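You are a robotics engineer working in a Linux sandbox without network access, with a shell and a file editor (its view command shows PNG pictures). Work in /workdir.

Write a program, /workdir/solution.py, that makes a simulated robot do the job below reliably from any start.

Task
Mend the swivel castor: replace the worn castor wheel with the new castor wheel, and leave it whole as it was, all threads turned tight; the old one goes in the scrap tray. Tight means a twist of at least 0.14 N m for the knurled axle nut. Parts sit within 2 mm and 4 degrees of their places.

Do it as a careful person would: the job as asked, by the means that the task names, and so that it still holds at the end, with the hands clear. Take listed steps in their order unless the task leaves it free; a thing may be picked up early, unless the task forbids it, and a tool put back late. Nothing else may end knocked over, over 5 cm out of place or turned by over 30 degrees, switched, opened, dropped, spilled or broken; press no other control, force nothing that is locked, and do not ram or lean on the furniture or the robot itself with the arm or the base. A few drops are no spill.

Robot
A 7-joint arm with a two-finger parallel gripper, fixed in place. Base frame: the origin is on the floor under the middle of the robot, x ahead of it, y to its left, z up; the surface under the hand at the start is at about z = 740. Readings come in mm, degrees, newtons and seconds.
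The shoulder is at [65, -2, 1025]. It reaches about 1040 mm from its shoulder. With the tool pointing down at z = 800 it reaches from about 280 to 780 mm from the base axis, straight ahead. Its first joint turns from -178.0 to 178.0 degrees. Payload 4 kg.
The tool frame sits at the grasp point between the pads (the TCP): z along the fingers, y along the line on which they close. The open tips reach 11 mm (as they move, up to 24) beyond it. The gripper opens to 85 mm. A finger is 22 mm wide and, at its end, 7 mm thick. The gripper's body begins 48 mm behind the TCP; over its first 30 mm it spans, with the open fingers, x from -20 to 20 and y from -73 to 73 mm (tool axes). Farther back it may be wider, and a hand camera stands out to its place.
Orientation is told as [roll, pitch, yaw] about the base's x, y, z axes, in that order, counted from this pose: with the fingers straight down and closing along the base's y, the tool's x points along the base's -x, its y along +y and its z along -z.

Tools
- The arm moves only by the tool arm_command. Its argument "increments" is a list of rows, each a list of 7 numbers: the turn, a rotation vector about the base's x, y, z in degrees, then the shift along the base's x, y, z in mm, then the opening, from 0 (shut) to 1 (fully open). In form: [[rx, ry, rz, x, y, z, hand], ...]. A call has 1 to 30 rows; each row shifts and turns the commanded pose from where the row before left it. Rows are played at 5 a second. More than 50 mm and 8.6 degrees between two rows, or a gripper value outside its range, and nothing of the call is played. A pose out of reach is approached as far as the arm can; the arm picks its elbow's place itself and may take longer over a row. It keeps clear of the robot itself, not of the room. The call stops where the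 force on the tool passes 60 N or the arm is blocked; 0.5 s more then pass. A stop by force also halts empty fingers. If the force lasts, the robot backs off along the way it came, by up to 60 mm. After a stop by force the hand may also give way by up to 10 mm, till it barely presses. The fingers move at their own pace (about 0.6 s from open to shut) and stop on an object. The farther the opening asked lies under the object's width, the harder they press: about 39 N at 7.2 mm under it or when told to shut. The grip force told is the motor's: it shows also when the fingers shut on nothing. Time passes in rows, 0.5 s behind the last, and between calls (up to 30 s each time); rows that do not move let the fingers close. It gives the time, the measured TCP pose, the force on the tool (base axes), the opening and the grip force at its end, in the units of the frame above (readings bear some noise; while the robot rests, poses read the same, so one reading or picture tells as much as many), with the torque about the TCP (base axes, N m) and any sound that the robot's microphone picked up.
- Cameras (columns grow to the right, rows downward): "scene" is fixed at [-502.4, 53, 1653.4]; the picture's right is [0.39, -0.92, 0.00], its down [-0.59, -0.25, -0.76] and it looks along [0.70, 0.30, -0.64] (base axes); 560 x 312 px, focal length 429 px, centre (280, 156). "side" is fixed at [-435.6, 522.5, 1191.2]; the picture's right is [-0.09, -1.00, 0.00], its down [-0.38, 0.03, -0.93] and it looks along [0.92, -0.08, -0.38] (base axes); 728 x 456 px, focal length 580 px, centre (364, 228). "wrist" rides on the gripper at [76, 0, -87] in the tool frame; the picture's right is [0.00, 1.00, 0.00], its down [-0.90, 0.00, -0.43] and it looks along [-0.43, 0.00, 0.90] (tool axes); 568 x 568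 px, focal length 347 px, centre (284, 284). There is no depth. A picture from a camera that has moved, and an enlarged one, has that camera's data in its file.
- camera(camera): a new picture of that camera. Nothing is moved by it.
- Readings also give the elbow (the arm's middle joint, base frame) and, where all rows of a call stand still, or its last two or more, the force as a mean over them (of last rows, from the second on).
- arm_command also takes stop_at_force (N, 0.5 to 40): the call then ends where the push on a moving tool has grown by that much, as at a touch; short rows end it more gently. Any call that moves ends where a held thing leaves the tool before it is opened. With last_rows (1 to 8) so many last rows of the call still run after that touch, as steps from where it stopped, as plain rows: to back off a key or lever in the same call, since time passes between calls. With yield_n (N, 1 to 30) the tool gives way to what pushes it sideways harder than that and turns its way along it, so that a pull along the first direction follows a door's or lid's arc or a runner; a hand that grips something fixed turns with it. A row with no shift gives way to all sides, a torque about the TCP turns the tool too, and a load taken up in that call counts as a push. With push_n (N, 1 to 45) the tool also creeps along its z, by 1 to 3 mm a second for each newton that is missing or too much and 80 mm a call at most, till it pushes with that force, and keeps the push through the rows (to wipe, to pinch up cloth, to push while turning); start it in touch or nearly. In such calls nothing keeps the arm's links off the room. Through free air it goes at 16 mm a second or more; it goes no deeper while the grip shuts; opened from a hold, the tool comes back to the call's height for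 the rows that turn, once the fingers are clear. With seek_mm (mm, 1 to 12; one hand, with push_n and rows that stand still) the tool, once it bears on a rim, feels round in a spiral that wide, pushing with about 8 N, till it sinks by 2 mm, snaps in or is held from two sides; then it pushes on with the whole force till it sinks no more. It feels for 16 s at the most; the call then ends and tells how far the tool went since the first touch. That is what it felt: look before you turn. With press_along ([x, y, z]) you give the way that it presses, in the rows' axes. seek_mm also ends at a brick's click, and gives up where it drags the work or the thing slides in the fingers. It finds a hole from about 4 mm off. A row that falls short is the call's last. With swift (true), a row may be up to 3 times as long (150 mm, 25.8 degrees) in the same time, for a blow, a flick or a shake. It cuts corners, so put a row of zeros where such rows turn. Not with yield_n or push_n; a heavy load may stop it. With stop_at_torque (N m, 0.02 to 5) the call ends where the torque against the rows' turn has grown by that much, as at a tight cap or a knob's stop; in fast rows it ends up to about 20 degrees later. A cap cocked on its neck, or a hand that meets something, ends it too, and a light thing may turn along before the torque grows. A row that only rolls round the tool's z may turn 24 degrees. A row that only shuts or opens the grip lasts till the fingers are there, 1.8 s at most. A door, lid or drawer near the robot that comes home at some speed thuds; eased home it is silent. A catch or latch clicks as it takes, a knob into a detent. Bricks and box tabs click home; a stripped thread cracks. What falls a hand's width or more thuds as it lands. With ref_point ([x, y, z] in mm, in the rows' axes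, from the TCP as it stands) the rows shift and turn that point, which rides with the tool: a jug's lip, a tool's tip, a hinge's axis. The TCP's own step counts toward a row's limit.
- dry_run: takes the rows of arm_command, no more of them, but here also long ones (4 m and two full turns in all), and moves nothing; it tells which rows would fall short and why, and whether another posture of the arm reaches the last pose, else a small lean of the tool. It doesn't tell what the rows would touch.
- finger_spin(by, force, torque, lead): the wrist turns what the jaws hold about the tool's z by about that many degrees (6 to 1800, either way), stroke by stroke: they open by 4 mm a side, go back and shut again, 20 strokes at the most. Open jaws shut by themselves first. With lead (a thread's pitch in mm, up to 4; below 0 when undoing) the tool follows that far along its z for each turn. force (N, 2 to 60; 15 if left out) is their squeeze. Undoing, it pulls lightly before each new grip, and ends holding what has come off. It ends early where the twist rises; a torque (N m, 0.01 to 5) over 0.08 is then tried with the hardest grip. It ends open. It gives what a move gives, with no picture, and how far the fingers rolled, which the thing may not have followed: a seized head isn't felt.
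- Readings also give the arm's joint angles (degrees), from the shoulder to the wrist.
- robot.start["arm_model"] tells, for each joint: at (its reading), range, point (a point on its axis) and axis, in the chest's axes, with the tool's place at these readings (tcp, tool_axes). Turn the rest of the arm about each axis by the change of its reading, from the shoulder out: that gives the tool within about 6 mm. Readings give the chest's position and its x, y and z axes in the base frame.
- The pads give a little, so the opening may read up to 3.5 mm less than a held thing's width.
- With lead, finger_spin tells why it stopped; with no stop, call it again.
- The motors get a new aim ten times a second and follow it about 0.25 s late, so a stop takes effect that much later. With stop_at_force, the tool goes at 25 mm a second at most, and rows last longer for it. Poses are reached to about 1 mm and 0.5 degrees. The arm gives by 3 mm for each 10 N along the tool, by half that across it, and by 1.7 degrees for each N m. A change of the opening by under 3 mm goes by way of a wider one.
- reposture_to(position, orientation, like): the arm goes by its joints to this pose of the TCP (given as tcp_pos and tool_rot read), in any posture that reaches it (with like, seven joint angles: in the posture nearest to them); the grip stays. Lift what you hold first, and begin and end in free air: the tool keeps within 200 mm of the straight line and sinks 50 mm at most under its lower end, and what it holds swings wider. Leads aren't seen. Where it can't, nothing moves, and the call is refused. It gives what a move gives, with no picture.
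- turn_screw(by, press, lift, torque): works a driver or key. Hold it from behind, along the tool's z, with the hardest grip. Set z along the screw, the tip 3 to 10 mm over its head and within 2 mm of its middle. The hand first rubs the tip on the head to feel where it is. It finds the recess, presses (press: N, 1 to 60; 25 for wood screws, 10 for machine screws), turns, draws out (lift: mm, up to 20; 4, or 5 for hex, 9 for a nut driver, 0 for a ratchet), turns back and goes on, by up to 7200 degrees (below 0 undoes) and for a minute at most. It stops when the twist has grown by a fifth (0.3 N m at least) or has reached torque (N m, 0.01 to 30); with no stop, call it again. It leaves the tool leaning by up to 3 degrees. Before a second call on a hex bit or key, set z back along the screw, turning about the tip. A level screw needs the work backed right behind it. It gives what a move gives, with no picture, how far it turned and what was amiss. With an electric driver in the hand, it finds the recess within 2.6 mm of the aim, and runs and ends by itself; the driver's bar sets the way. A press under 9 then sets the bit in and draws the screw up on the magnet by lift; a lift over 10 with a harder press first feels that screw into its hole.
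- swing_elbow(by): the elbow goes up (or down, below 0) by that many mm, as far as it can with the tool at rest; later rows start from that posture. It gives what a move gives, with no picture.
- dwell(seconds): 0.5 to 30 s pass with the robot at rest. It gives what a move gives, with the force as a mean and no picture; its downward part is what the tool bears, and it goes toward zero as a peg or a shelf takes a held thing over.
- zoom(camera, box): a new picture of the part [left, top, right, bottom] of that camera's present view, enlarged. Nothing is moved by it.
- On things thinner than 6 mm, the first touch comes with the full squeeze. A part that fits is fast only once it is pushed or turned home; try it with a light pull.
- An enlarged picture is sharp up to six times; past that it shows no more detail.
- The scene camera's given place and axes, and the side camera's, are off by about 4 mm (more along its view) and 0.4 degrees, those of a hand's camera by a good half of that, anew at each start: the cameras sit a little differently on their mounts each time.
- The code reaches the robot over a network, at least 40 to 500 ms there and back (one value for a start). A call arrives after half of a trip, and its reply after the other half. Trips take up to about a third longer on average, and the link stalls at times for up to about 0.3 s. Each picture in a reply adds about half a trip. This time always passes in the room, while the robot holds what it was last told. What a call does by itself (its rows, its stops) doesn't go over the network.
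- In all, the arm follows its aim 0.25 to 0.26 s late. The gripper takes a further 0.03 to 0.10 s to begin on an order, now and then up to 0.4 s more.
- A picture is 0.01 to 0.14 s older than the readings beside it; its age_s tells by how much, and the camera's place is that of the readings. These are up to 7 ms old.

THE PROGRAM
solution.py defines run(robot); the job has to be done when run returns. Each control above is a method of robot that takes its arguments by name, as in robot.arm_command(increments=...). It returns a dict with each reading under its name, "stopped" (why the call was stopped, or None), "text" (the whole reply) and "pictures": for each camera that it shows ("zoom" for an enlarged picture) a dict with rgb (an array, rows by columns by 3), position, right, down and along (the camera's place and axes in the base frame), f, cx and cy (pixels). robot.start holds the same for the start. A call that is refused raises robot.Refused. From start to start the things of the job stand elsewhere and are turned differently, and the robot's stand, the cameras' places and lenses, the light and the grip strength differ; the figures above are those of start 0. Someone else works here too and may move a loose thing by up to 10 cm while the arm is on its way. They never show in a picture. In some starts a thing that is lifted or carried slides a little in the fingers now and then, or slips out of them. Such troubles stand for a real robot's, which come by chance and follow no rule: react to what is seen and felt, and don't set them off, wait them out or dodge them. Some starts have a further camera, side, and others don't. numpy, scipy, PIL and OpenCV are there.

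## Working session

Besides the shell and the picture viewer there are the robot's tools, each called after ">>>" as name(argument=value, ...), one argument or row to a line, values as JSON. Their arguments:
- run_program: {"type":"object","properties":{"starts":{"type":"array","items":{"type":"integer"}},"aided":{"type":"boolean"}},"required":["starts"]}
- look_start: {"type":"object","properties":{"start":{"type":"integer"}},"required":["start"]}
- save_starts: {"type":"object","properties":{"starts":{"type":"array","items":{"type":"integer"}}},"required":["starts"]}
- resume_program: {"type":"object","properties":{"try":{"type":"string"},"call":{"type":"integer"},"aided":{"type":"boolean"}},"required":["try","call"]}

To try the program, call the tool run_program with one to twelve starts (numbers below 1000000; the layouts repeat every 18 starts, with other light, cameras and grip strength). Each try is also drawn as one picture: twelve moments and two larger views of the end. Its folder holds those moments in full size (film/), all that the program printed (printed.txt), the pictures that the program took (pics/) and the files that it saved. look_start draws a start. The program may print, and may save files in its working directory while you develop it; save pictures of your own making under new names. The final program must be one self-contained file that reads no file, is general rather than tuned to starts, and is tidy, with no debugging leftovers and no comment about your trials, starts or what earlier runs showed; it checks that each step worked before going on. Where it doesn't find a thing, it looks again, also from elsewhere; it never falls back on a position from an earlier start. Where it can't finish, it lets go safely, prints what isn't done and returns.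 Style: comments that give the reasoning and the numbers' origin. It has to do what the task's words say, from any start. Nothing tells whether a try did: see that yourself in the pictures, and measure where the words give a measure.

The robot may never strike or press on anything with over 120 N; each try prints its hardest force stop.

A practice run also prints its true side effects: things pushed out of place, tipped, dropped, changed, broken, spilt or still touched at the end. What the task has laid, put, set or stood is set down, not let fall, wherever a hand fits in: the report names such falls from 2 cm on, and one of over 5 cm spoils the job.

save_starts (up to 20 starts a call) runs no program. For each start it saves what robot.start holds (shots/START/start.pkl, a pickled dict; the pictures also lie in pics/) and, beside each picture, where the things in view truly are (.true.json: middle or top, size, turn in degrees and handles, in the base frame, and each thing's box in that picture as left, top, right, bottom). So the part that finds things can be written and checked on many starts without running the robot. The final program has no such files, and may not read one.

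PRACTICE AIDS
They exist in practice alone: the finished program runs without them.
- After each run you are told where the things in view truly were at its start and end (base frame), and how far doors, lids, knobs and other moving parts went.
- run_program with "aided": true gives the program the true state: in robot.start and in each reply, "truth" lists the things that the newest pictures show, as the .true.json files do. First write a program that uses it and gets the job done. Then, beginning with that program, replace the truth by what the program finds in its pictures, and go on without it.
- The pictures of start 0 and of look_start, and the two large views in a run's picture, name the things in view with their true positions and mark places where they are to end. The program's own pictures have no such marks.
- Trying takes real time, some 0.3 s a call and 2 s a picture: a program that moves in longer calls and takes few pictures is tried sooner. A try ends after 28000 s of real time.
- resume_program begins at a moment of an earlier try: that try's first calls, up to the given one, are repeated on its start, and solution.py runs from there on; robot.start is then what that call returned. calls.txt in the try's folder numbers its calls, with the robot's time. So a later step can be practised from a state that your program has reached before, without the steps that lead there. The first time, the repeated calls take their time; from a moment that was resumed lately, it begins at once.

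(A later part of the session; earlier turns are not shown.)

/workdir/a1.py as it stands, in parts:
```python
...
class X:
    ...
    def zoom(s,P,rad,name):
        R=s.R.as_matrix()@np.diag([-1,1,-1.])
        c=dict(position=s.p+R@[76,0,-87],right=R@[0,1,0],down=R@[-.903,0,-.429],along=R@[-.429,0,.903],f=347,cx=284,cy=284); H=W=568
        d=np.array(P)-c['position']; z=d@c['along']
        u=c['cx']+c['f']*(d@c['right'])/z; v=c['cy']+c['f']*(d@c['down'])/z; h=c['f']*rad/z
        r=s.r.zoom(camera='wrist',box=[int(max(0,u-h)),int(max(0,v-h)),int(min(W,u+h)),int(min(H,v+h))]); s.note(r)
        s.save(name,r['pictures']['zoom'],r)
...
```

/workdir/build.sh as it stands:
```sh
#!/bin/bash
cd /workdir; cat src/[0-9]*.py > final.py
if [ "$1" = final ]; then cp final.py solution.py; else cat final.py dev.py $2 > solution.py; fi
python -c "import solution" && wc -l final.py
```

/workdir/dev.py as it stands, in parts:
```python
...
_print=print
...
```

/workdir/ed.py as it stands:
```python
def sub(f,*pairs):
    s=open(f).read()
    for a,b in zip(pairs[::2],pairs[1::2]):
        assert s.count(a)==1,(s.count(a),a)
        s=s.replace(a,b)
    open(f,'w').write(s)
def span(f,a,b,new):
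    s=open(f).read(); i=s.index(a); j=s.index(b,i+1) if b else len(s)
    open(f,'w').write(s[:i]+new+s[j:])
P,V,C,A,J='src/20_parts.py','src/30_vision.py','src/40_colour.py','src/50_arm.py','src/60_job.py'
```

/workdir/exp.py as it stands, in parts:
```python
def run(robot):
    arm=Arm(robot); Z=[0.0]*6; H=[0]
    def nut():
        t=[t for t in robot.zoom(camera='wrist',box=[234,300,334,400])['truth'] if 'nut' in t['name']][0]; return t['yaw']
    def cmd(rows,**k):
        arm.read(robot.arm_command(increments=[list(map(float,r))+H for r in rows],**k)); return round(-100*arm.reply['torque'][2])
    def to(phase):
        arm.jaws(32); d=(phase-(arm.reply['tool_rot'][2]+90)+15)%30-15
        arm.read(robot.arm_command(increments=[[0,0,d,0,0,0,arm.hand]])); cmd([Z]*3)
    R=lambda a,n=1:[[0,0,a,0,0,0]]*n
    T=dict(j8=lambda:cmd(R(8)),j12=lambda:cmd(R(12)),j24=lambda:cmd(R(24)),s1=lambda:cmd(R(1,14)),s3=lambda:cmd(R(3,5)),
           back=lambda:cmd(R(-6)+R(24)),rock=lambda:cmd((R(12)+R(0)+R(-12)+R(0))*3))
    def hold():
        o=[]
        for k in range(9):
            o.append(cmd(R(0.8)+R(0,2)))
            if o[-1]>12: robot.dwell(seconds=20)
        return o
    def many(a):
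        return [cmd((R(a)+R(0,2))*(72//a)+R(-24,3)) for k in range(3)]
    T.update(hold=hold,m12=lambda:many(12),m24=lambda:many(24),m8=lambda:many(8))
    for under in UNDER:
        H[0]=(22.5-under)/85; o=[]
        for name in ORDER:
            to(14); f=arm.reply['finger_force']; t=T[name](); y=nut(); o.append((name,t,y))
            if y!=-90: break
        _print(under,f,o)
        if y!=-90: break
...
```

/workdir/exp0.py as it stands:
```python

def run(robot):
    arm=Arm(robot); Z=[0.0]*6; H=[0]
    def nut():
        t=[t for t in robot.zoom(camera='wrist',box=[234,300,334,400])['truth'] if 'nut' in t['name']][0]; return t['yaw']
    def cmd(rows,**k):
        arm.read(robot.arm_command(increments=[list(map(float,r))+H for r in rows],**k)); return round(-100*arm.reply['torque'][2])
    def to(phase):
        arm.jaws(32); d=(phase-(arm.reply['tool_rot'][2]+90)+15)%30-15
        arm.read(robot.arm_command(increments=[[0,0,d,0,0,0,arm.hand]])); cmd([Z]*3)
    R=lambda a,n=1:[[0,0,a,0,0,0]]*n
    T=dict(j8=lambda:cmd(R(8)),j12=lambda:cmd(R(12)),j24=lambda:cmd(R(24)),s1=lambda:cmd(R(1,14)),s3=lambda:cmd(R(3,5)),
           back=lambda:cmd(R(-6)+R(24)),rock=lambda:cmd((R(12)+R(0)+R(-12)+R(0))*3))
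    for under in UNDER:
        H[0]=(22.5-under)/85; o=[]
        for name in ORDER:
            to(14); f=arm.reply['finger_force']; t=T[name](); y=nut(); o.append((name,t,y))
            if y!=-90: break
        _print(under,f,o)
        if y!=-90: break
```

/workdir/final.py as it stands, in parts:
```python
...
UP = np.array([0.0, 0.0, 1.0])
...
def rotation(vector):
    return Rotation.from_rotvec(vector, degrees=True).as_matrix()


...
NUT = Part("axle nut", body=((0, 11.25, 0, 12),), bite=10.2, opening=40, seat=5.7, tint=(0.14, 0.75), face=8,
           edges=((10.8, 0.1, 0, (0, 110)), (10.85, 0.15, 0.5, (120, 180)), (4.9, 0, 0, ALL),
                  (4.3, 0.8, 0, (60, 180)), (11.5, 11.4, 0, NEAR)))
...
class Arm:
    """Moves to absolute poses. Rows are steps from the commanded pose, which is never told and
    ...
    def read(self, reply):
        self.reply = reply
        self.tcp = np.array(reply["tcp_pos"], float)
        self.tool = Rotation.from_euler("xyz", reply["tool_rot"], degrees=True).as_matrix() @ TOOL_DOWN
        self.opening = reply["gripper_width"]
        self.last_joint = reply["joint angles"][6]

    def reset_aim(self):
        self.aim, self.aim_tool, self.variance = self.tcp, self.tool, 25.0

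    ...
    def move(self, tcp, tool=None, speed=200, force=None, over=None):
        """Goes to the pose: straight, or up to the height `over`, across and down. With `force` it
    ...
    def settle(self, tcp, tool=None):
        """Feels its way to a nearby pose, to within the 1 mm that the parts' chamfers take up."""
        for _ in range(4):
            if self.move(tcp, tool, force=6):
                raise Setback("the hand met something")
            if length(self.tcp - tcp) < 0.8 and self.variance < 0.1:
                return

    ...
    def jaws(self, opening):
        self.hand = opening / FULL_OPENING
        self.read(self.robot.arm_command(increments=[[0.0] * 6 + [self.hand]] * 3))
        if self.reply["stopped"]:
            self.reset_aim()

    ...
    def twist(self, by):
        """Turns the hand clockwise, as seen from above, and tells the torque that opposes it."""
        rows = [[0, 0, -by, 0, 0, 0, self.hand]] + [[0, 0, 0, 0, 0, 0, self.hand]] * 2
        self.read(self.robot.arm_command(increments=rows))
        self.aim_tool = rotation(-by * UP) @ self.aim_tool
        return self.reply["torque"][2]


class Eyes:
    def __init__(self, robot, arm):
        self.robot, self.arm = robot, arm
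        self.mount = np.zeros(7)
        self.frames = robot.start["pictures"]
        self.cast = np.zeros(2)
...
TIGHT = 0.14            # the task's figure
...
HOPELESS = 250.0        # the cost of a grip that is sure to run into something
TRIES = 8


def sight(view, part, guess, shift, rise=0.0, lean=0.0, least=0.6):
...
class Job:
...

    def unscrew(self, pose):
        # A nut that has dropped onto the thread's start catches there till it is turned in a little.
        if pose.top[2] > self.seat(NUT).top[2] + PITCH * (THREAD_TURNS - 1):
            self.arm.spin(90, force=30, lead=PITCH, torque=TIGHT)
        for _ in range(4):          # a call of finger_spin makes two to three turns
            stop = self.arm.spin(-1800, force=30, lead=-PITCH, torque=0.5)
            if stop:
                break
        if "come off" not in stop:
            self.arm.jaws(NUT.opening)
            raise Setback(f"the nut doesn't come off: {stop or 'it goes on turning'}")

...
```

>>> resume_program(
  try="034_start2000",
  call=116,
  aided=true,
)

```text
start 2000: the program ran to its end; ended at 571 s after 60 calls; force stops 0; side effects: castor nut is still touched; picture: runs/042_start2000/film.png
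truly, at the start (base frame, mm): new castor wheel middle [412.0, -47.0, 754.0], turned -79.0 degrees; thread guard middle [530.0, 0.0, 803.0], turned -90.0 degrees; hub cap middle [530.0, 0.0, 817.0], turned -90.0 degrees; worn castor wheel middle [530.0, 0.0, 783.0], turned -90.0 degrees; castor scrap top [570.0, -201.0, 744.0], turned -97.0 degrees; scrap tray middle [570.0, -201.0, 756.0], turned -97.0 degrees
truly, at the end (base frame, mm): new castor wheel middle [412.0, -47.0, 754.0], turned -79.0 degrees; thread guard middle [530.0, 0.0, 803.0], turned -90.0 degrees; knurled axle nut middle [530.0, 0.0, 814.0], turned -89.0 degrees; hub cap middle [602.0, 88.0, 749.0], turned -90.0 degrees; worn castor wheel middle [530.0, 0.0, 783.0], turned -90.0 degrees; castor scrap top [570.0, -201.0, 744.0], turned -97.0 degrees; scrap tray middle [570.0, -201.0, 756.0], turned -97.0 degrees; castor leaflet middle [814.0, -18.0, 873.0], turned -88.0 degrees; purple gift box middle [530.0, 355.0, 757.0], turned -90.0 degrees
6.1 15.9 [('hold', [9, 10, 14, 17, 19, 16, 15, 13, 12], -90.0), ('m8', [-8, -2, -3], -90.0), ('m24', [-8, -5, -14], -90.0), ('m12', [-17, -15, -8], -90.0)]
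20 20.2 [('hold', [7, 13, 11, 16, 15, 14, 21, 22, 22], -89.0)]
```

```bash
cd /workdir && python - <<'E'
s=open('exp0.py').read()
s=s[:s.index("    for under in UNDER:")]+"""    o=[]
    for rep in range(4):
        for name,rows in dict(c24=R(24,3),c3=R(3,24),m8=(R(8)+R(0,2))*9,m12=(R(12)+R(0,2))*6,m24=(R(24)+R(0,2))*3).items():
            arm.jaws(0); t=cmd(rows); f=arm.reply['finger_force']; y=nut(); o.append('%s %d %.1f %d|'%(name,t,f,y+90))
            arm.jaws(34); arm.read(robot.arm_command(increments=[[0,0,-24,0,0,0,arm.hand]]*3))
            if y>0: break
        if y>0: break
    _print(*o)
"""
open('exp.py','w').write(s)
E
./build.sh dev exp.py
```

```text
1513 final.py
```

>>> resume_program(
  try="034_start2000",
  call=116,
  aided=true,
)

```text
start 2000: the program ran to its end; ended at 351 s after 75 calls; force stops 0; side effects: none; picture: runs/043_start2000/film.png
truly, at the start (base frame, mm): new castor wheel middle [412.0, -47.0, 754.0], turned -79.0 degrees; thread guard middle [530.0, 0.0, 803.0], turned -90.0 degrees; hub cap middle [530.0, 0.0, 817.0], turned -90.0 degrees; worn castor wheel middle [530.0, 0.0, 783.0], turned -90.0 degrees; castor scrap top [570.0, -201.0, 744.0], turned -97.0 degrees; scrap tray middle [570.0, -201.0, 756.0], turned -97.0 degrees
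truly, at the end (base frame, mm): new castor wheel middle [412.0, -47.0, 754.0], turned -79.0 degrees; thread guard middle [530.0, 0.0, 803.0], turned -90.0 degrees; knurled axle nut middle [530.0, 0.0, 815.0], turned 29.0 degrees; hub cap middle [602.0, 88.0, 749.0], turned -90.0 degrees; worn castor wheel middle [530.0, 0.0, 783.0], turned -90.0 degrees; castor scrap top [570.0, -201.0, 744.0], turned -97.0 degrees; scrap tray middle [570.0, -201.0, 756.0], turned -97.0 degrees; castor leaflet middle [814.0, -18.0, 873.0], turned -88.0 degrees; purple gift box middle [530.0, 355.0, 757.0], turned -90.0 degrees
c24 4 20.3 0| c3 3 20.7 0| m8 -5 21.0 0| m12 -12 21.0 0| m24 -7 20.5 1| c24 -7 20.8 1| c3 -4 20.7 1| m8 -1 20.9 2| m12 -3 21.0 3| m24 3 20.9 6| c24 5 20.6 6| c3 4 20.5 6| m8 3 20.8 6| m12 -2 20.5 53| m24 5 21.0 119|
```

```bash
cd /workdir && cat > /tmp/p.py <<'E'
from ed import *
sub(A,'''        return self.reply["torque"][2]
''','''        return self.reply["torque"][2]

    def undoes_freely(self, torque):
        """Whether a tenth of a turn anticlockwise takes less than that torque."""
        self.read(self.robot.arm_command(increments=[[0, 0, 3, 0, 0, 0, self.hand]] * 12, stop_at_torque=torque))
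        self.reset_aim()
        return not self.reply["stopped"]
''')
sub(J,'''    def unscrew(self, pose):
''','''    def loosen(self):
        """Weak fingers just slip round a tight nut. A fresh grip and a jerk still gain a degree or
        two if the pads lie flat on the knurl, which repeats every 30 degrees; 8 degrees free the nut."""
        arm = self.arm
        grasp = arm.aim
        for lap in range(20):
            for turn in range(lap % 6, 30, 6):
                arm.jaws(NUT.opening)
                arm.move(grasp, rotation(turn * UP) @ self.upright)
                arm.jaws(0)
                arm.twist(-JERK)
            if arm.undoes_freely(TIGHT):
                break
        arm.jaws(NUT.opening)
        arm.settle(grasp, self.upright)

    def unscrew(self, pose):
''','''torque=TIGHT)
        for _ in range(4): ''','''torque=TIGHT)
        else:
            self.loosen()
        for _ in range(4): ''','TRIES = 8\n','TRIES = 8\nJERK = 12\n')
E
PYTHONPATH=. python /tmp/p.py; cat > exp.py <<'E'

def run(robot):
    job=Job(robot); arm=job.arm; job.upright=arm.tool; tw=arm.twist; uf=arm.undoes_freely; o=[]
    def nut():
        t=[t for t in robot.zoom(camera='wrist',box=[234,300,334,400])['truth'] if 'nut' in t['name']][0]; return int(t['yaw']+90)
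    arm.twist=lambda a:(tw(a),o.append(nut()))
    def u(t):
        r=uf(t); o.append(r); return r
    arm.undoes_freely=u
    arm.settle(np.array([530,0,833.4])); job.loosen(); _print(*o)
    robot.arm_command(increments=[[1.0,0,12,0,0,0,0.5]]); _print('ok')
E
./build.sh dev exp.py
```

```text
1538 final.py
```

>>> resume_program(
  try="034_start2000",
  call=116,
  aided=true,
)

```text
start 2000: the program ran to its end; ended at 356 s after 113 calls; force stops 0; side effects: none; picture: runs/044_start2000/film.png
truly, at the start (base frame, mm): new castor wheel middle [412.0, -47.0, 754.0], turned -79.0 degrees; thread guard middle [530.0, 0.0, 803.0], turned -90.0 degrees; hub cap middle [530.0, 0.0, 817.0], turned -90.0 degrees; worn castor wheel middle [530.0, 0.0, 783.0], turned -90.0 degrees; castor scrap top [570.0, -201.0, 744.0], turned -97.0 degrees; scrap tray middle [570.0, -201.0, 756.0], turned -97.0 degrees
truly, at the end (base frame, mm): new castor wheel middle [412.0, -47.0, 754.0], turned -79.0 degrees; thread guard middle [530.0, 0.0, 803.0], turned -90.0 degrees; knurled axle nut middle [530.0, 0.0, 815.0], turned -29.0 degrees; hub cap middle [602.0, 88.0, 749.0], turned -90.0 degrees; worn castor wheel middle [530.0, 0.0, 783.0], turned -90.0 degrees; castor scrap top [570.0, -201.0, 744.0], turned -97.0 degrees; scrap tray middle [570.0, -201.0, 756.0], turned -97.0 degrees; castor leaflet middle [814.0, -18.0, 873.0], turned -88.0 degrees; purple gift box middle [530.0, 355.0, 757.0], turned -90.0 degrees
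0 0 0 0 0 False 0 1 1 3 3 False 3 3 4 6 6 False 6 7 9 17 25 True
ok
```

```bash
cd /workdir && echo "JERK=23.5" >> exp.py && sed -i 's/\[1.0,0,12,/[1.0,0,23.5,/' exp.py && ./build.sh dev exp.py
```

```text
1538 final.py
```

>>> resume_program(
  try="034_start2000",
  call=116,
  aided=true,
)

```text
start 2000: the program ran to its end; ended at 297 s after 67 calls; force stops 0; side effects: none; picture: runs/045_start2000/film.png
truly, at the start (base frame, mm): new castor wheel middle [412.0, -47.0, 754.0], turned -79.0 degrees; thread guard middle [530.0, 0.0, 803.0], turned -90.0 degrees; hub cap middle [530.0, 0.0, 817.0], turned -90.0 degrees; worn castor wheel middle [530.0, 0.0, 783.0], turned -90.0 degrees; castor scrap top [570.0, -201.0, 744.0], turned -97.0 degrees; scrap tray middle [570.0, -201.0, 756.0], turned -97.0 degrees
truly, at the end (base frame, mm): new castor wheel middle [412.0, -47.0, 754.0], turned -79.0 degrees; thread guard middle [530.0, 0.0, 803.0], turned -90.0 degrees; knurled axle nut middle [530.0, 0.0, 815.0], turned -4.0 degrees; hub cap middle [602.0, 88.0, 749.0], turned -90.0 degrees; worn castor wheel middle [530.0, 0.0, 783.0], turned -90.0 degrees; castor scrap top [570.0, -201.0, 744.0], turned -97.0 degrees; scrap tray middle [570.0, -201.0, 756.0], turned -97.0 degrees; castor leaflet middle [814.0, -18.0, 873.0], turned -88.0 degrees; purple gift box middle [530.0, 355.0, 757.0], turned -90.0 degrees
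0 1 3 5 5 False 5 6 11 27 50 True
ok
```

```bash
cd /workdir && PYTHONPATH=. python - <<'E'
from ed import *
sub(J,'JERK = 12\n','','arm.twist(-JERK)','arm.twist(-23)          # a row may roll by 24 degrees')
E
grep -E "screw_home" runs/034_start2008/log.txt | sed -E 's/\[.*Tz/Tz/' | cut -c1-70 | tail -9; cat > exp.py <<'E'

def run(robot):
    arm=Arm(robot); arm.jaws(0)
    def T(by):
        arm.twist(by); o=[arm.reply['torque'][2]]+[robot.dwell(seconds=0.5)['torque'][2] for i in range(3)]
        return '%.1f:%d'%(arm.reply['tool_rot'][2]-y0,round(100*np.mean(o)))
    y0=arm.reply['tool_rot'][2]
    _print('undo',*[T(-0.5) for i in range(20)])
    _print('do up',*[T(0.7) for i in range(26)])
    _print('undo',*[T(-0.5) for i in range(10)])
E
./build.sh dev exp.py
```

```text
327 spin<screw_home<put_on 828.3 Tz -0.01 w 34.4 0.1 j7 -26.4 E [260 2
328 jaws<screw_home<put_on 829.6 Tz -0.01 w 40.5 0.2 j7 -26.4 E [260 2
329 move<screw_home<put_on 833.2 Tz -0.02 w 40.5 0.0 j7 72.8 E [329 20
330 raise_elbow<move<screw_home<put_on 834.7 Tz -0.01 w 40.5 0.2 j7 81
331 jaws<screw_home<put_on 836.1 Tz 0.02 w 22.8 38.1 j7 81.5 E [290 22
332 twist<screw_home<put_on 837.3 Tz 0.15 w 22.8 37.6 j7 81.4 E [290 2
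333 twist<screw_home<put_on 838.5 Tz 0.2 w 22.8 37.7 j7 81.4 E [290 23
334 jaws<screw_home<put_on 839.8 Tz -0.05 w 40.3 0.0 j7 80.9 E [291 22
335 move<rise<screw_home<put_on 840.6 Tz 0.0 w 40.3 0.1 j7 81.3 E [287
1537 final.py
```

>>> resume_program(
  try="034_start2008",
  call=334,
)

```text
start 2008: the program ran to its end; ended at 1086 s after 225 calls; force stops 0; side effects: castor nut is still touched; picture: runs/046_start2008/film.png
truly, at the start (base frame, mm): new castor wheel middle [226.0, 527.0, 754.0], turned 110.0 degrees; thread guard middle [410.0, 481.0, 803.0], turned -45.0 degrees; hub cap middle [410.0, 481.0, 817.0], turned -45.0 degrees; worn castor wheel middle [410.0, 481.0, 783.0], turned -45.0 degrees; castor scrap top [615.0, 363.0, 744.0], turned -54.0 degrees
truly, at the end (base frame, mm): new castor wheel middle [411.0, 481.0, 783.0], turned 110.0 degrees; thread guard middle [410.0, 481.0, 803.0], turned -46.0 degrees; knurled axle nut middle [410.0, 481.0, 814.0], turned -51.0 degrees; hub cap middle [390.0, 593.0, 749.0], turned -45.0 degrees; worn castor wheel middle [610.0, 367.0, 758.0], turned -45.0 degrees; castor scrap top [615.0, 363.0, 744.0], turned -54.0 degrees; scrap tray middle [615.0, 363.0, 756.0], turned -54.0 degrees; castor leaflet middle [684.0, 633.0, 873.0], turned -51.0 degrees; purple gift box middle [159.0, 732.0, 757.0], turned -45.0 degrees
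undo 0.3:-4 0.5:6 1.2:8 1.7:-2 2.0:8 2.7:2 3.3:1 3.6:4 4.0:-9 4.3:-6 4.9:-10 5.2:-13 5.6:-17 6.7:-16 7.0:-17 7.2:-20 8.0:-20 8.2:-20 9.1:-18 9.2:-20
do up 9.2:-2 8.9:22 8.2:19 7.5:20 6.7:22 6.0:18 5.3:19 4.7:19 4.0:18 3.3:19 2.6:21 1.9:21 1.2:22 0.6:19 -0.1:18 -0.8:20 -1.4:17 -2.3:24 -2.9:22 -3.4:32 -4.0:27 -4.8:33 -5.3:31 -6.2:35 -6.9:37 -7.7:34
undo -7.7:1 -7.4:-10 -7.1:-12 -6.8:-10 -6.2:-9 -5.6:2 -5.1:8 -4.4:-7 -4.0:-5 -3.5:-3
```

```bash
cd /workdir && cat > exp.py <<'E'

def run(robot):
    arm=Arm(robot); arm.jaws(0)
    def nut():
        t=[t for t in robot.zoom(camera='wrist',box=[234,300,334,400])['truth'] if 'nut' in t['name']][0]; return int(t['yaw'])
    n0=nut()
    def T(by):
        arm.twist(by); o=[arm.reply['torque'][2]]+[robot.dwell(seconds=0.5)['torque'][2] for i in range(2)]
        return '%.0f/%d:%d'%(arm.reply['tool_rot'][2]-y0,nut()-n0,round(100*np.mean(o)))
    y0=arm.reply['tool_rot'][2]
    _print('undo',*[T(-1) for i in range(26)],arm.reply['contact_force'])
    _print('do up',*[T(1) for i in range(34)])
E
./build.sh dev exp.py
```

```text
1537 final.py
```

>>> resume_program(
  try="034_start2008",
  call=334,
  aided=true,
)

```text
start 2008: the program ran to its end; ended at 1046 s after 242 calls; force stops 0; side effects: castor nut is still touched; picture: runs/047_start2008/film.png
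truly, at the start (base frame, mm): new castor wheel middle [226.0, 527.0, 754.0], turned 110.0 degrees; thread guard middle [410.0, 481.0, 803.0], turned -45.0 degrees; hub cap middle [410.0, 481.0, 817.0], turned -45.0 degrees; worn castor wheel middle [410.0, 481.0, 783.0], turned -45.0 degrees; castor scrap top [615.0, 363.0, 744.0], turned -54.0 degrees
truly, at the end (base frame, mm): new castor wheel middle [411.0, 481.0, 783.0], turned 110.0 degrees; thread guard middle [410.0, 481.0, 803.0], turned -46.0 degrees; knurled axle nut middle [410.0, 481.0, 814.0], turned -51.0 degrees; hub cap middle [390.0, 593.0, 749.0], turned -45.0 degrees; worn castor wheel middle [610.0, 367.0, 758.0], turned -45.0 degrees; castor scrap top [615.0, 363.0, 744.0], turned -54.0 degrees; scrap tray middle [615.0, 363.0, 756.0], turned -54.0 degrees; castor leaflet middle [684.0, 633.0, 873.0], turned -51.0 degrees; purple gift box middle [159.0, 732.0, 757.0], turned -45.0 degrees
undo 0/0:-10 1/0:-5 3/0:-6 4/0:-11 4/0:-12 5/0:-16 6/1:-17 8/1:-19 8/2:-18 10/3:-17 10/4:-18 12/5:-17 12/6:-13 14/7:-8 14/7:-14 16/9:-14 16/10:-13 18/11:-13 18/12:-12 19/12:-11 21/14:-8 21/14:-6 22/16:-8 24/17:-5 24/18:-7 26/19:-4 [2.1, -0.7, 2.7]
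do up 25/18:4 24/17:7 23/16:5 22/15:6 21/14:9 20/13:10 19/12:10 18/11:11 17/10:13 16/9:15 15/8:16 14/7:13 13/6:18 12/5:19 11/5:16 10/3:16 9/3:19 8/1:16 7/1:22 6/0:18 5/-1:22 4/-2:21 3/-3:22 2/-4:20 2/-5:23 0/-6:20 -1/-7:24 -2/-7:27 -3/-7:32 -4/-7:34 -4/-7:33 -5/-7:35 -6/-7:38 -7/-7:35
```

```bash
cd /workdir && ls && cat build.sh && wc -l src/* && grep -n "SURELY_TIGHT\|TIGHT" src/*
```

```text
K.sh
L.sh
a1.py
build.sh
cal.pkl
dev.py
drop.py
ds.py
e1.py
e2.py
e3.py
e4.py
e5.py
e6.py
ed.py
exp.py
exp0.py
final.py
model.pkl
mont.py
pics
runs
rv.py
shots
solution.py
src
src_v1
src_v2
src_v3
src_v4
src_v5
start0
t1.py
t10.py
t11.py
t12.py
t13.py
t14.py
t15.py
t2.py
t3.py
t4.py
t5.py
t6.py
t7.py
t8.py
t9.py
v0.py
x1.py
x2.py
xlib.py
#!/bin/bash
cd /workdir; cat src/[0-9]*.py > final.py
if [ "$1" = final ]; then cp final.py solution.py; else cat final.py dev.py $2 > solution.py; fi
python -c "import solution" && wc -l final.py
   13 src/00_doc.py
   49 src/10_head.py
  111 src/20_parts.py
  148 src/25_hand.py
  278 src/30_vision.py
   87 src/40_colour.py
  215 src/50_arm.py
  636 src/60_job.py
 1537 total
src/60_job.py:5:TIGHT = 0.14            # the task's figure
src/60_job.py:6:SURELY_TIGHT = 0.2      # TIGHT and three times the noise of a torque reading
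src/60_job.py:487:            if arm.undoes_freely(TIGHT):
src/60_job.py:495:            self.arm.spin(90, force=30, lead=PITCH, torque=TIGHT)
src/60_job.py:512:            stop = arm.spin(1800, force=30, lead=PITCH, torque=1.25 * TIGHT)
src/60_job.py:522:        while twists[-1] < SURELY_TIGHT and len(twists) < 100:
src/60_job.py:526:        twist = twists[-1] if twists[-1] >= SURELY_TIGHT else np.convolve(twists, np.ones(3) / 3).max()
src/60_job.py:527:        if twist < TIGHT:
```

```bash
cd /workdir && cat src/00_doc.py src/10_head.py src/20_parts.py src/25_hand.py src/50_arm.py
```

```text
"""Mends the swivel castor: the worn wheel goes to the scrap tray, the new one takes its place.

The castor lies on its side with the axle upright, so its parts form a stack: wheel, bearing,
thread guard, knurled nut, hub cap. They come off from the top, wait on bare spots of the table
and go back in reverse order.

Colour only tells where to look. Poses come from fitting the parts' circular edges to enlarged
wrist pictures, after the wrist camera has been calibrated on the cap. Every step begins by
looking for its part and ends with a check, so a step that goes wrong (a part was moved, slid or
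fell) is simply begun again.

Units are mm, degrees, N and N m; positions are in the base frame.
"""
import math
from contextlib import suppress
from dataclasses import dataclass, replace
from functools import lru_cache
from itertools import product

import cv2
import numpy as np
from scipy.optimize import least_squares
from scipy.spatial.transform import Rotation

UP = np.array([0.0, 0.0, 1.0])


class Setback(Exception):
    """A step did not work out; the text says what was seen or felt."""


def unit(v):
    return v / np.maximum(np.linalg.norm(v, axis=-1, keepdims=True), 1e-9)


def length(v):
    return float(np.linalg.norm(v))


def apart(a, b):
    """The level distance between two points."""
    return length(a[:2] - b[:2])


def at_height(point, z):
    return np.array([point[0], point[1], z])


def angle(a, b):
    """Degrees between two unit vectors."""
    return math.degrees(math.atan2(length(np.cross(a, b)), a @ b))


def rotation(vector):
    return Rotation.from_rotvec(vector, degrees=True).as_matrix()


def tipping(a, b):
    """The smallest rotation that takes direction a to direction b."""
    return rotation(unit(np.cross(a, b)) * angle(a, b))


# ---------------------------------------------------------------------------- the things

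# Sizes are the things' own dimensions, measured in calibrated wrist pictures and by touch.
# A tint is (log red/green, log green/blue), which does not depend on brightness.
WOOD, YELLOW, GREY = (0.18, 0.37), (0.2, 1.15), (0.01, 0.05)
STATED_TABLE = 740.0        # only a first guess: the height is then measured by touch
CASTOR_HEIGHT = 85.8        # from the table to the top of the cap
AXLE_TIP = 6.5              # below the top of the cap
PLATE_HEIGHT, BRACKET_HEIGHT = 6.0, 62.0        # the castor's stand; the bracket is behind the wheel
TRAY_SIDE, TRAY_RIM, TRAY_FLOOR = 150.0, 32.0, 4.0

# A body consists of rings: (inner radius, outer radius, depth of top, depth of foot).
AXLE = ((0, 5, AXLE_TIP, 57), (0, 18, 57, CASTOR_HEIGHT))

# An edge is (radius, depth below the part's top, radius of its rounding, visible arc). Arcs are
# bearings from the side that faces the camera: a wall's foot shows only on the near side, and a
# rounded rim makes a sharp outline only on the far side.
ALL, NEAR, FAR = (0, 180), (0, 55), (90, 180)


@dataclass(frozen=True)
class Part:
    name: str
    body: tuple             # its first ring is the collar by which it is normally gripped
    bite: float             # how far the tips go down that collar: 1 to 2 mm short of its foot
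    opening: float          # of the jaws on their way down
    seat: float             # depth of its top below the cap's top when all is assembled
    tint: tuple
    face: float             # the radius at which its top shows that tint
    edges: tuple
    underside: tuple = ()   # its edges when it is turned over; none if both sides are alike

    @property
    def width(self):
        return 2 * self.body[0][1]

    @property
    def radius(self):
        return max(ring[1] for ring in self.body)

    @property
    def height(self):
        return max(ring[3] for ring in self.body)


CAP = Part("hub cap", body=((0, 17, 0, 17.4),), bite=15, opening=50, seat=0, tint=(0.85, -0.08), face=8,
           edges=((16.9, 3.45, 2.5, FAR), (17.0, 17.45, 0, NEAR)),
           underside=((16.9, 0, 0, ALL), (13.3, 0, 0, ALL), (16.9, 14, 2.5, NEAR)))
NUT = Part("axle nut", body=((0, 11.25, 0, 12),), bite=10.2, opening=40, seat=5.7, tint=(0.14, 0.75), face=8,
           edges=((10.8, 0.1, 0, (0, 110)), (10.85, 0.15, 0.5, (120, 180)), (4.9, 0, 0, ALL),
                  (4.3, 0.8, 0, (60, 180)), (11.5, 11.4, 0, NEAR)))
GUARD = Part("thread guard", body=((0, 17.5, 0, 8), (0, 36, 8, 10)), bite=6, opening=50, seat=17.9,
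             tint=GREY, face=11,
             edges=((4.5, 0.4, 0, ALL), (17.4, 1.25, 1, FAR), (17.4, 7.8, 0, NEAR),
                    (35.8, 9.8, 0, NEAR), (35.6, 8.3, 0, FAR)),
             underside=((35.7, 0, 0, ALL), (13.9, 0, 0, ALL), (4.5, 7.3, 0, ALL)))
BEARING = Part("bearing", body=((0, 13, 0, 7.5), (0, 10.2, 7.5, 13)), bite=7, opening=42, seat=20.8,
               tint=(0.62, 0.52), face=9.5,
               edges=((12.3, 0, 0, (0, 110)), (12.9, 0.75, 0, ALL), (10.9, 0, 0, ALL), (8.15, 0, 0, ALL),
                      (6.4, 0.6, 0, ALL), (12.9, 7.5, 0, NEAR)),
               underside=((9.3, 0, 0, ALL), (7.1, 0, 0, ALL), (6.4, 0.6, 0, (60, 180)), (10.2, 5.5, 0, NEAR),
                          (12.3, 5.4, 0, (0, 110)), (12.9, 12.3, 0, NEAR)))
NEW = Part("new wheel", body=((0, 17.25, 0, 28), (17.25, 36.8, 11, 17), (36.8, 50.5, 0, 28)),
           bite=10.2, opening=44, seat=28.7, tint=GREY, face=14,
           edges=((16.9, 0, 0, ALL), (11.3, 0, 0, ALL), (10.3, 1, 0, ALL), (17.4, 11, 0, NEAR),
                  (36.8, 0.2, 0, ALL), (39.8, 0.2, 0, ALL), (49.7, 6.5, 6, FAR), (49.7, 21.5, 6, NEAR)))
WORN = replace(NEW, name="worn wheel", tint=(0.08, 0.14))

# The whole castor shows its cap, and the wheel's rim and tyre outside the guard.
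CASTOR_EDGES = CAP.edges + tuple((radius, depth + WORN.seat, rounding, arc)
                                 for radius, depth, rounding, arc in WORN.edges if radius > GUARD.radius)


@dataclass
class Pose:
    top: np.ndarray         # the middle of the part's upper face
    axis: np.ndarray        # the normal of that face
    support: float = 0.0    # the share of the part's visible edges that the picture bears out

    @property
    def tilt(self):
        return angle(self.axis, UP)

    def middle(self, part):
        return self.top - part.height / 2 * self.axis

    def overturned(self, part):
        return Pose(self.top - part.height * self.axis, -self.axis, self.support)

    def ring(self, radius, depth=0.0):
        """Points on a circle round the axis."""
        turns = np.radians(np.arange(0, 360, 10))
        return (self.top - depth * self.axis
                + radius * np.c_[np.cos(turns), np.sin(turns)] @ np.linalg.svd(self.axis[None])[2][1:])


def stature(part, axes):
    """How high the part's middle is above its lowest point, for one axis or many."""
    cos = axes[..., 2]
    return np.max([outer * np.sqrt(np.maximum(1 - cos ** 2, 0)) + (depth - part.height / 2) * cos
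                   for _, outer, *depths in part.body for depth in depths], axis=0)


def depth_in(body, pose, points):
    """How far points are inside a body; outside, this is negative."""
    depth = (pose.top - points) @ pose.axis
    radius = np.linalg.norm(points - pose.top + depth[:, None] * pose.axis, axis=1)
    return np.max([np.min([radius - (inner or -outer), outer - radius, depth - top, foot - depth], axis=0)
                   for inner, outer, top, foot in body], axis=0)


# ---------------------------------------------------------------------------- the robot's shape

# From the arm's model: the wrist lies 308 mm behind the TCP.
SHOULDER, UPPER_ARM, FOREARM, WRIST_BACK = np.array([60.0, 0.0, 1025.0]), 421.0, 314.0, 308.0
WRIST_REACH = UPPER_ARM + FOREARM
TOOL_DOWN = np.diag([-1.0, 1.0, -1.0])
FULL_OPENING = 85.0
CAMERA_REACH = 105.0        # from the tool's axis
# How far the tool may lean at the table, with the camera on its upper side and on its lower side.
MOST_LEAN, MOST_LEAN_CAMERA_DOWN = 70, 45

# The wrist camera in the tool frame, as stated: its place, and right/down/along as columns.
WRIST_PLACE = np.array([75.7, 0.0, -86.5])
WRIST_AXES = np.array([[0.0, 1.0, 0.0], [-0.9032, 0.0, -0.4292], [-0.4292, 0.0, 0.9032]]).T


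def tip_reach(opening):
    """How far the finger tips reach beyond the TCP. They ride on parallel links; links
    of 57.5 mm give the stated 11 mm when open and 24 mm when shut."""
    return math.sqrt(57.5 ** 2 - (opening / 2 - 5.5) ** 2) - 33.45


def hand_blocks(opening):
    """Convex blocks round each finger's pad and links, the palm, the wrist and the camera. A block
    is a row of cross-sections, given as (least x, most x, inner y, outer y, z) for one half of the
    hand and returned as their corners."""
    half, tip = opening / 2, tip_reach(opening)
    pad = [(-8, 8, half, half + 7.5, tip), (-11.3, 11.3, half, half + 8.5, tip - 3),
           (-11.3, 11.3, half, half + 8.5, tip - 38)]
    lower_link = [(-7, 7, half + 7, half + 14, tip - 6), (-9, 9, half + 7, half + 17, tip - 38)]
    upper_link = [(-14, 14, half + 9, half + 26, tip - 34), (-20, 20, half + 4, half + 42, tip - 55),
                  (-20, 20, 22, 75, -52)]
    palm = [(-21, 21, 0, 75, -50), (-38, 38, 0, 75, -78)]
    wrist = [(-38, 38, 0, 38, -90), (-46, 46, 0, 40, -150), (-46, 46, 0, 46, -WRIST_BACK - 30)]
    camera = [(45, 95, 0, 45, -80), (45, 95, 0, 45, -105)]
    return [np.array([[[(x, side * y, z) for y in (inner, outer)] for x in (least, most)]
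                      for least, most, inner, outer, z in block])
            for block in (pad, lower_link, upper_link, palm, wrist, camera) for side in (-1, 1)]


@lru_cache
def hand_points(opening):
    """Points (tool frame) all through the hand."""
    grids = [np.linspace(a, b, 5) for block in hand_blocks(opening) for a, b in zip(block, block[1:])]
    grids = [np.linspace(grid[:, 0], grid[:, 1], 4) for grid in grids]
    return np.vstack([np.linspace(grid[:, :, 0], grid[:, :, 1], 3).reshape(-1, 3) for grid in grids])


def azimuth(point):
    return math.degrees(math.atan2(point[1] - SHOULDER[1], point[0] - SHOULDER[0]))


def pointing_down(point, last_joint):
    """The upright tool pose over that point in which the last joint has about that angle."""
    return rotation(UP * (azimuth(point) - 180 + last_joint)) @ TOOL_DOWN


def lean_of(tool):
    return angle(-tool[:, 2], UP)


def straightened(tool):
    return tipping(-tool[:, 2], UP) @ tool


def within_reach(tcp, spare):
    """The nearest place at that height that the upright tool reaches with some mm to spare."""
    limit = math.sqrt((WRIST_REACH - spare) ** 2 - (tcp[2] + WRIST_BACK - SHOULDER[2]) ** 2)
    return at_height(SHOULDER + (tcp - SHOULDER) * min(1, limit / apart(tcp, SHOULDER)), tcp[2])


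def comfortable(tcp, tool):
    """Whether, with the elbow up, the arm is neither stretched nor folded and the last two joints
    keep clear of their stops (117 and 175 degrees)."""
    reach = tcp - WRIST_BACK * tool[:, 2] - SHOULDER
    span = length(reach)
    if not 270 < span < WRIST_REACH - 25:
        return False
    sideways = unit(np.cross(UP, reach))
    droop = math.degrees(math.acos((span ** 2 + FOREARM ** 2 - UPPER_ARM ** 2) / (2 * span * FOREARM)))
    forearm = rotation(sideways * droop) @ unit(reach)
    bend = angle(forearm, tool[:, 2])
    if abs(sideways @ tool[:, 2]) < 0.12:           # within the arm's plane the wrist bends either way
        return bend < 105 and angle(sideways, -tool[:, 1]) < 145
    return 20 < bend < 105 and angle(unit(np.cross(forearm, tool[:, 2])), -tool[:, 1]) < 145


@dataclass
class Grip:
    tcp: np.ndarray
    tool: np.ndarray
    width: float            # of what is between the pads
    opening: float          # of the jaws before they shut, and after they let go
    cost: float
    plain: bool = False     # straight from above, on the collar of a part that stands upright


def stand_off(part):
    """How far the TCP is above the top of a part in the plain grip."""
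    return tip_reach(part.width) - part.bite


def plain_grips(part, pose, upright):
    """The plain grip in all its turns, the less turned the cheaper."""
    return [Grip(pose.top + stand_off(part) * UP, rotation(turn * UP) @ upright, part.width, part.opening,
                 abs(turn) / 50, plain=True) for turn in range(-180, 180, 15) if not pose.tilt]


def askew_grips(part, pose):
    """Grips across any diameter of the part, with the fingers at any slant to its axis. All cost
    more than a plain grip. Lean adds to that, as does a bite that is shallow, off-centre or not
    on the collar, and most of all the tilt that leaning the hand can't take out afterwards."""
    level = unit(np.cross(UP, pose.axis) + [1e-3, 0, 0])
    grips = []
    for turn, slant in product(range(0, 360, 15), range(-180, 180, 5)):
        across = rotation(turn * pose.axis) @ level
        along = rotation(slant * across) @ -pose.axis
        tool = Rotation.from_matrix(np.c_[np.cross(across, along), across, along]).as_matrix()
        if lean_of(tool) > MOST_LEAN_CAMERA_DOWN or abs(across[2]) > 0.35:
            continue
        tilt_left = max(abs(slant) - (MOST_LEAN if pose.axis @ tool[:, 0] > 0 else MOST_LEAN_CAMERA_DOWN), 0)
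        cost = 25 + 0.15 * lean_of(tool) + 0.1 * abs(slant) + 0.5 * tilt_left + 30 * abs(across[2])
        for (inner, outer, top, foot), past, aside in product(part.body, (0, 2, 4, 7, 10), (-6, 0, 6)):
            # The pads meet the ring at most 6 mm down; the tips go `past` that point.
            down = min((foot - top) / 2, 6)
            bite = past + down * abs(pose.axis @ along)
            if bite > 2.5 and not inner:
                tcp = pose.top - (top + down) * pose.axis + tool @ [aside, 0, past - tip_reach(2 * outer)]
                opening = min(2 * outer + part.opening - part.width, FULL_OPENING)
                grips.append(Grip(tcp, tool, 2 * outer, opening, cost + 80 / bite + abs(aside) / 2 + 15 * (top > 0)))
    return grips


def placings(part, pose, grip, spots):
    """Ways to put a part, so gripped, on one of the spots: the more upright it ends, the cheaper."""
    middle, axis = (pose.middle(part) - grip.tcp) @ grip.tool, pose.axis @ grip.tool
    options = []
    for turn, lean in product(range(-180, 180, 15), range(-MOST_LEAN, MOST_LEAN + 1, 5)):
        tool = rotation(turn * UP) @ straightened(grip.tool) @ rotation([0, lean, 0])
        step = stature(part, tool @ axis) * UP - tool @ middle
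        # Where a finger tip would land first, the part has that far to fall.
        fall = max(-(step + hand_blocks(grip.width)[0] @ tool.T)[..., 2].min(), 0)
        cost = angle(tool @ axis, UP) + 0.2 * abs(lean) + 3 * fall + abs(turn) / 50
        options += [replace(grip, tcp=spot + step + fall * UP, tool=tool, cost=cost + rank / 2)
                    for rank, spot in enumerate(spots)]
    return options


# ---------------------------------------------------------------------------- arm and cameras

class Arm:
    """Moves to absolute poses. Rows are steps from the commanded pose, which is never told and
    differs from the measured one by up to 3 mm, so it is estimated with a small Kalman filter."""

    def __init__(self, robot):
        self.robot = robot
        self.held, self.held_width = None, 0.0
        self.read(robot.start)
        self.reset_aim()
        self.hand = min(self.opening / FULL_OPENING, 1.0)

    def read(self, reply):
        self.reply = reply
        self.tcp = np.array(reply["tcp_pos"], float)
        self.tool = Rotation.from_euler("xyz", reply["tool_rot"], degrees=True).as_matrix() @ TOOL_DOWN
        self.opening = reply["gripper_width"]
        self.last_joint = reply["joint angles"][6]

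    def reset_aim(self):
        self.aim, self.aim_tool, self.variance = self.tcp, self.tool, 25.0

    def check_hold(self):
        """The pads give by up to 3.5 mm; jaws that are further shut have lost the part. They are
        opened at once, as they may have shut on the axle."""
        part = self.held
        if part and self.opening < self.held_width - 4:
            self.release(part.opening)
            raise Setback(f"the {part.name} has left the fingers")

    def rows(self, start, end, speed):
        """The rows for a straight move between two poses, each a TCP and a tool orientation."""
        shift = end[0] - start[0]
        turn = Rotation.from_matrix(end[1] @ start[1].T).as_rotvec(degrees=True)
        if abs(turn[2]) > 30 and abs(self.last_joint + turn[2] - azimuth(end[0]) + azimuth(start[0])) > 180:
            turn *= 1 - 360 / length(turn)          # the short way would pass the last joint's stop
        count = max(1, math.ceil(5 * length(shift) / speed), math.ceil(length(turn) / 8))
        return [[float(v) for v in (*turn / count, *shift / count, self.hand)]] * count

    def move(self, tcp, tool=None, speed=200, force=None, over=None):
        """Goes to the pose: straight, or up to the height `over`, across and down. With `force` it
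        goes slowly, ends at a touch and tells if there was one."""
        tool = self.aim_tool if tool is None else tool
        path = [(self.aim, self.aim_tool), (tcp, tool)]
        if over is not None and apart(self.aim, tcp) > 20:
            # Each corner comes twice, for a row of rest that keeps the arm from cutting it.
            corners = [(within_reach(at_height(p, max(p[2], over)), 5), r) for p, r in path]
            path[1:1] = [corners[0], corners[0], corners[1], corners[1]]
        speed, guard = (min(speed, 25), {"stop_at_force": force}) if force else (speed, {})
        rows = [row for leg in zip(path, path[1:]) for row in self.rows(*leg, speed)]
        for done in range(0, len(rows), 30):
            self.read(self.robot.arm_command(increments=rows[done:done + 30], **guard))
            stop = self.reply["stopped"]
            if stop or "out of reach" in self.reply["text"]:
                self.reset_aim()
                if "left the tool" in self.reply["text"]:
                    self.rest()
                self.check_hold()
                if stop and force:
                    return True
                raise Setback(f"the arm stopped short: {stop or 'out of reach'}")
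        self.aim, self.aim_tool = tcp, tool
        if length(self.reply["contact_force"]) < 6:         # a loaded arm is bent off its aim
            # Slow moves end about 0.35 mm from their aim, quick ones about 1.2 mm.
            gain = self.variance / (self.variance + (0.12 if force else 1.5))
            self.variance = self.variance * (1 - gain) + 0.02
            self.aim = tcp + gain * (self.tcp - tcp)
            off = Rotation.from_matrix(self.tool @ tool.T).as_rotvec(degrees=True)
            self.aim_tool = rotation(gain * off) @ tool
        self.check_hold()
        if not force:
            self.raise_elbow()
        return False

    def unwind(self, tcp, last_joint):
        """Goes to an upright pose and ends with the shoulder facing it and the elbow up. The arm may
        start with its shoulder turned backwards, where its first joint has little travel left.
        A change of posture swings wide, so the hand first leaves its corner on a straight line."""
        tool = pointing_down(tcp, last_joint)
        with suppress(Setback):
            self.move(tcp, tool)
        angles = Rotation.from_matrix(tool @ TOOL_DOWN).as_euler("xyz", degrees=True)
        self.read(self.robot.reposture_to(position=tcp.tolist(), orientation=angles.tolist(),
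                                          like=[azimuth(tcp), 20, 0, 80, 0, 80, float(last_joint)]))
        self.reset_aim()

    def raise_elbow(self):
        """Left alone, the elbow swings out about as far as the wrist goes sideways, and a wall may
        stand there."""
        sideways = unit(np.cross(UP, self.tcp - WRIST_BACK * self.tool[:, 2] - SHOULDER))
        if abs((self.reply["elbow"] - SHOULDER) @ sideways) > 70:
            self.read(self.robot.swing_elbow(by=300))

    def lean(self, tcp, tool):
        """A move that changes the tool's lean, in steps between which the elbow is raised."""
        for left in range(1 + int(angle(self.aim_tool[:, 2], tool[:, 2]) / 15), 0, -1):
            turn = Rotation.from_matrix(tool @ self.aim_tool.T).as_rotvec(degrees=True)
            self.move(self.aim + (tcp - self.aim) / left, rotation(turn / left) @ self.aim_tool)

    def travel(self, tcp, tool):
        """Goes to a pose, leaning or not, high over the table; it turns and crosses while upright."""
        self.rise(tcp[2])
        self.move(within_reach(tcp, 15), straightened(tool))
        self.lean(tcp, tool)

    def settle(self, tcp, tool=None):
        """Feels its way to a nearby pose, to within the 1 mm that the parts' chamfers take up."""
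        for _ in range(4):
            if self.move(tcp, tool, force=6):
                raise Setback("the hand met something")
            if length(self.tcp - tcp) < 0.8 and self.variance < 0.1:
                return

    def rise(self, z):
        """Ends upright, and at least that high."""
        above = at_height(self.aim, max(self.aim[2], z))
        if lean_of(self.aim_tool) > 5:
            self.move(above, speed=100)
            self.lean(within_reach(above, 15), straightened(self.aim_tool))
        elif self.aim[2] < z - 3:
            self.move(within_reach(above, 5))

    def jaws(self, opening):
        self.hand = opening / FULL_OPENING
        self.read(self.robot.arm_command(increments=[[0.0] * 6 + [self.hand]] * 3))
        if self.reply["stopped"]:
            self.reset_aim()

    def release(self, opening):
        self.held = None
        self.jaws(opening)

    def rest(self):
        """Waits till the arm has stopped creeping, so that the readings hold for a picture."""
        for _ in range(4):
            before = self.tcp
            self.read(self.robot.dwell(seconds=0.5))
            if length(self.tcp - before) < 0.25:
                return

    def spin(self, by, **how):
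        """Turns the nut; tells why that ended, if it ended early."""
        self.read(self.robot.finger_spin(by=by, **how))
        self.reset_aim()
        self.hand = min(self.opening / FULL_OPENING, 1.0)
        return self.reply["stopped"] or ""

    def twist(self, by):
        """Turns the hand clockwise, as seen from above, and tells the torque that opposes it."""
        rows = [[0, 0, -by, 0, 0, 0, self.hand]] + [[0, 0, 0, 0, 0, 0, self.hand]] * 2
        self.read(self.robot.arm_command(increments=rows))
        self.aim_tool = rotation(-by * UP) @ self.aim_tool
        return self.reply["torque"][2]

    def undoes_freely(self, torque):
        """Whether a tenth of a turn anticlockwise takes less than that torque."""
        self.read(self.robot.arm_command(increments=[[0, 0, 3, 0, 0, 0, self.hand]] * 12, stop_at_torque=torque))
        self.reset_aim()
        return not self.reply["stopped"]


class Eyes:
    def __init__(self, robot, arm):
        self.robot, self.arm = robot, arm
        self.mount = np.zeros(7)
        self.frames = robot.start["pictures"]
        self.cast = np.zeros(2)

    def view(self, camera, picture):
        if camera != "wrist":
            return View(picture)
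        view = WristView(picture, self.arm.tcp, self.arm.tool, self.arm.opening, self.mount)
        view.cast = self.cast
        return view

    def picture(self, camera="wrist"):
        self.arm.rest()
        return self.view(camera, self.robot.camera(camera=camera)["pictures"][camera])

    def close_up(self, point, half, camera="wrist"):
        """An enlarged picture that spans `half` mm to each side of the point."""
        self.arm.rest()
        frame = self.view(camera, self.frames[camera])
        size = np.array(frame.clear.shape[::-1])
        span = size * np.clip(2 * half * frame.scale(point) / size.min(), 1 / 6, 1)     # sharp up to 6 times
        corner = np.clip(frame.project(point) - span / 2, 0, size - span)
        box = [int(round(v)) for v in (*corner, *(corner + span))]
        return self.view(camera, self.robot.zoom(camera=camera, box=box)["pictures"]["zoom"])

    def calibrate(self, views, top, felt=False):
        """Finds the wrist camera's mount and the cap's place such that all views agree, and returns
        that place. Pictures alone can't tell the camera's height from the cap's; a felt one can."""
        def errors(x):
            rows = [x[:3] / 2.5, x[3:6] / 0.25,         # the stated errors of the mount
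                    [x[6] / 0.5, (x[9] - top[2]) / (0.05 if felt else 30)]]
            for view, pixel, scale in zip(views, pixels, scales):
                view.remount(x[:7])
                # A fit and the arm's reading are good to about 0.15 mm sideways and 0.2 % in size.
                rows += [(view.project(x[7:]) - pixel) / scale / 0.15, [(view.scale(x[7:]) / scale - 1) / 0.002]]
            return np.concatenate(rows)

        x = np.r_[self.mount, top]
        for shift in (12, 2):
            # The cap marks the axle; the wheel has play on it, but being larger it tells the size.
            castors = [fit(view, CASTOR_EDGES, Pose(x[7:], UP), shift, shift) for view in views]
            scales = [view.scale(castor.top) for view, castor in zip(views, castors)]
            pixels = [view.project(fit(view, CAP.edges, castor, 1).top) for view, castor in zip(views, castors)]
            x = least_squares(errors, x, loss="soft_l1", f_scale=2.0).x
        if np.percentile(np.abs(errors(x)), 80) > 3:
            raise Setback("the views of the cap don't agree")
        self.mount = x[:7]
        return x[7:]
```

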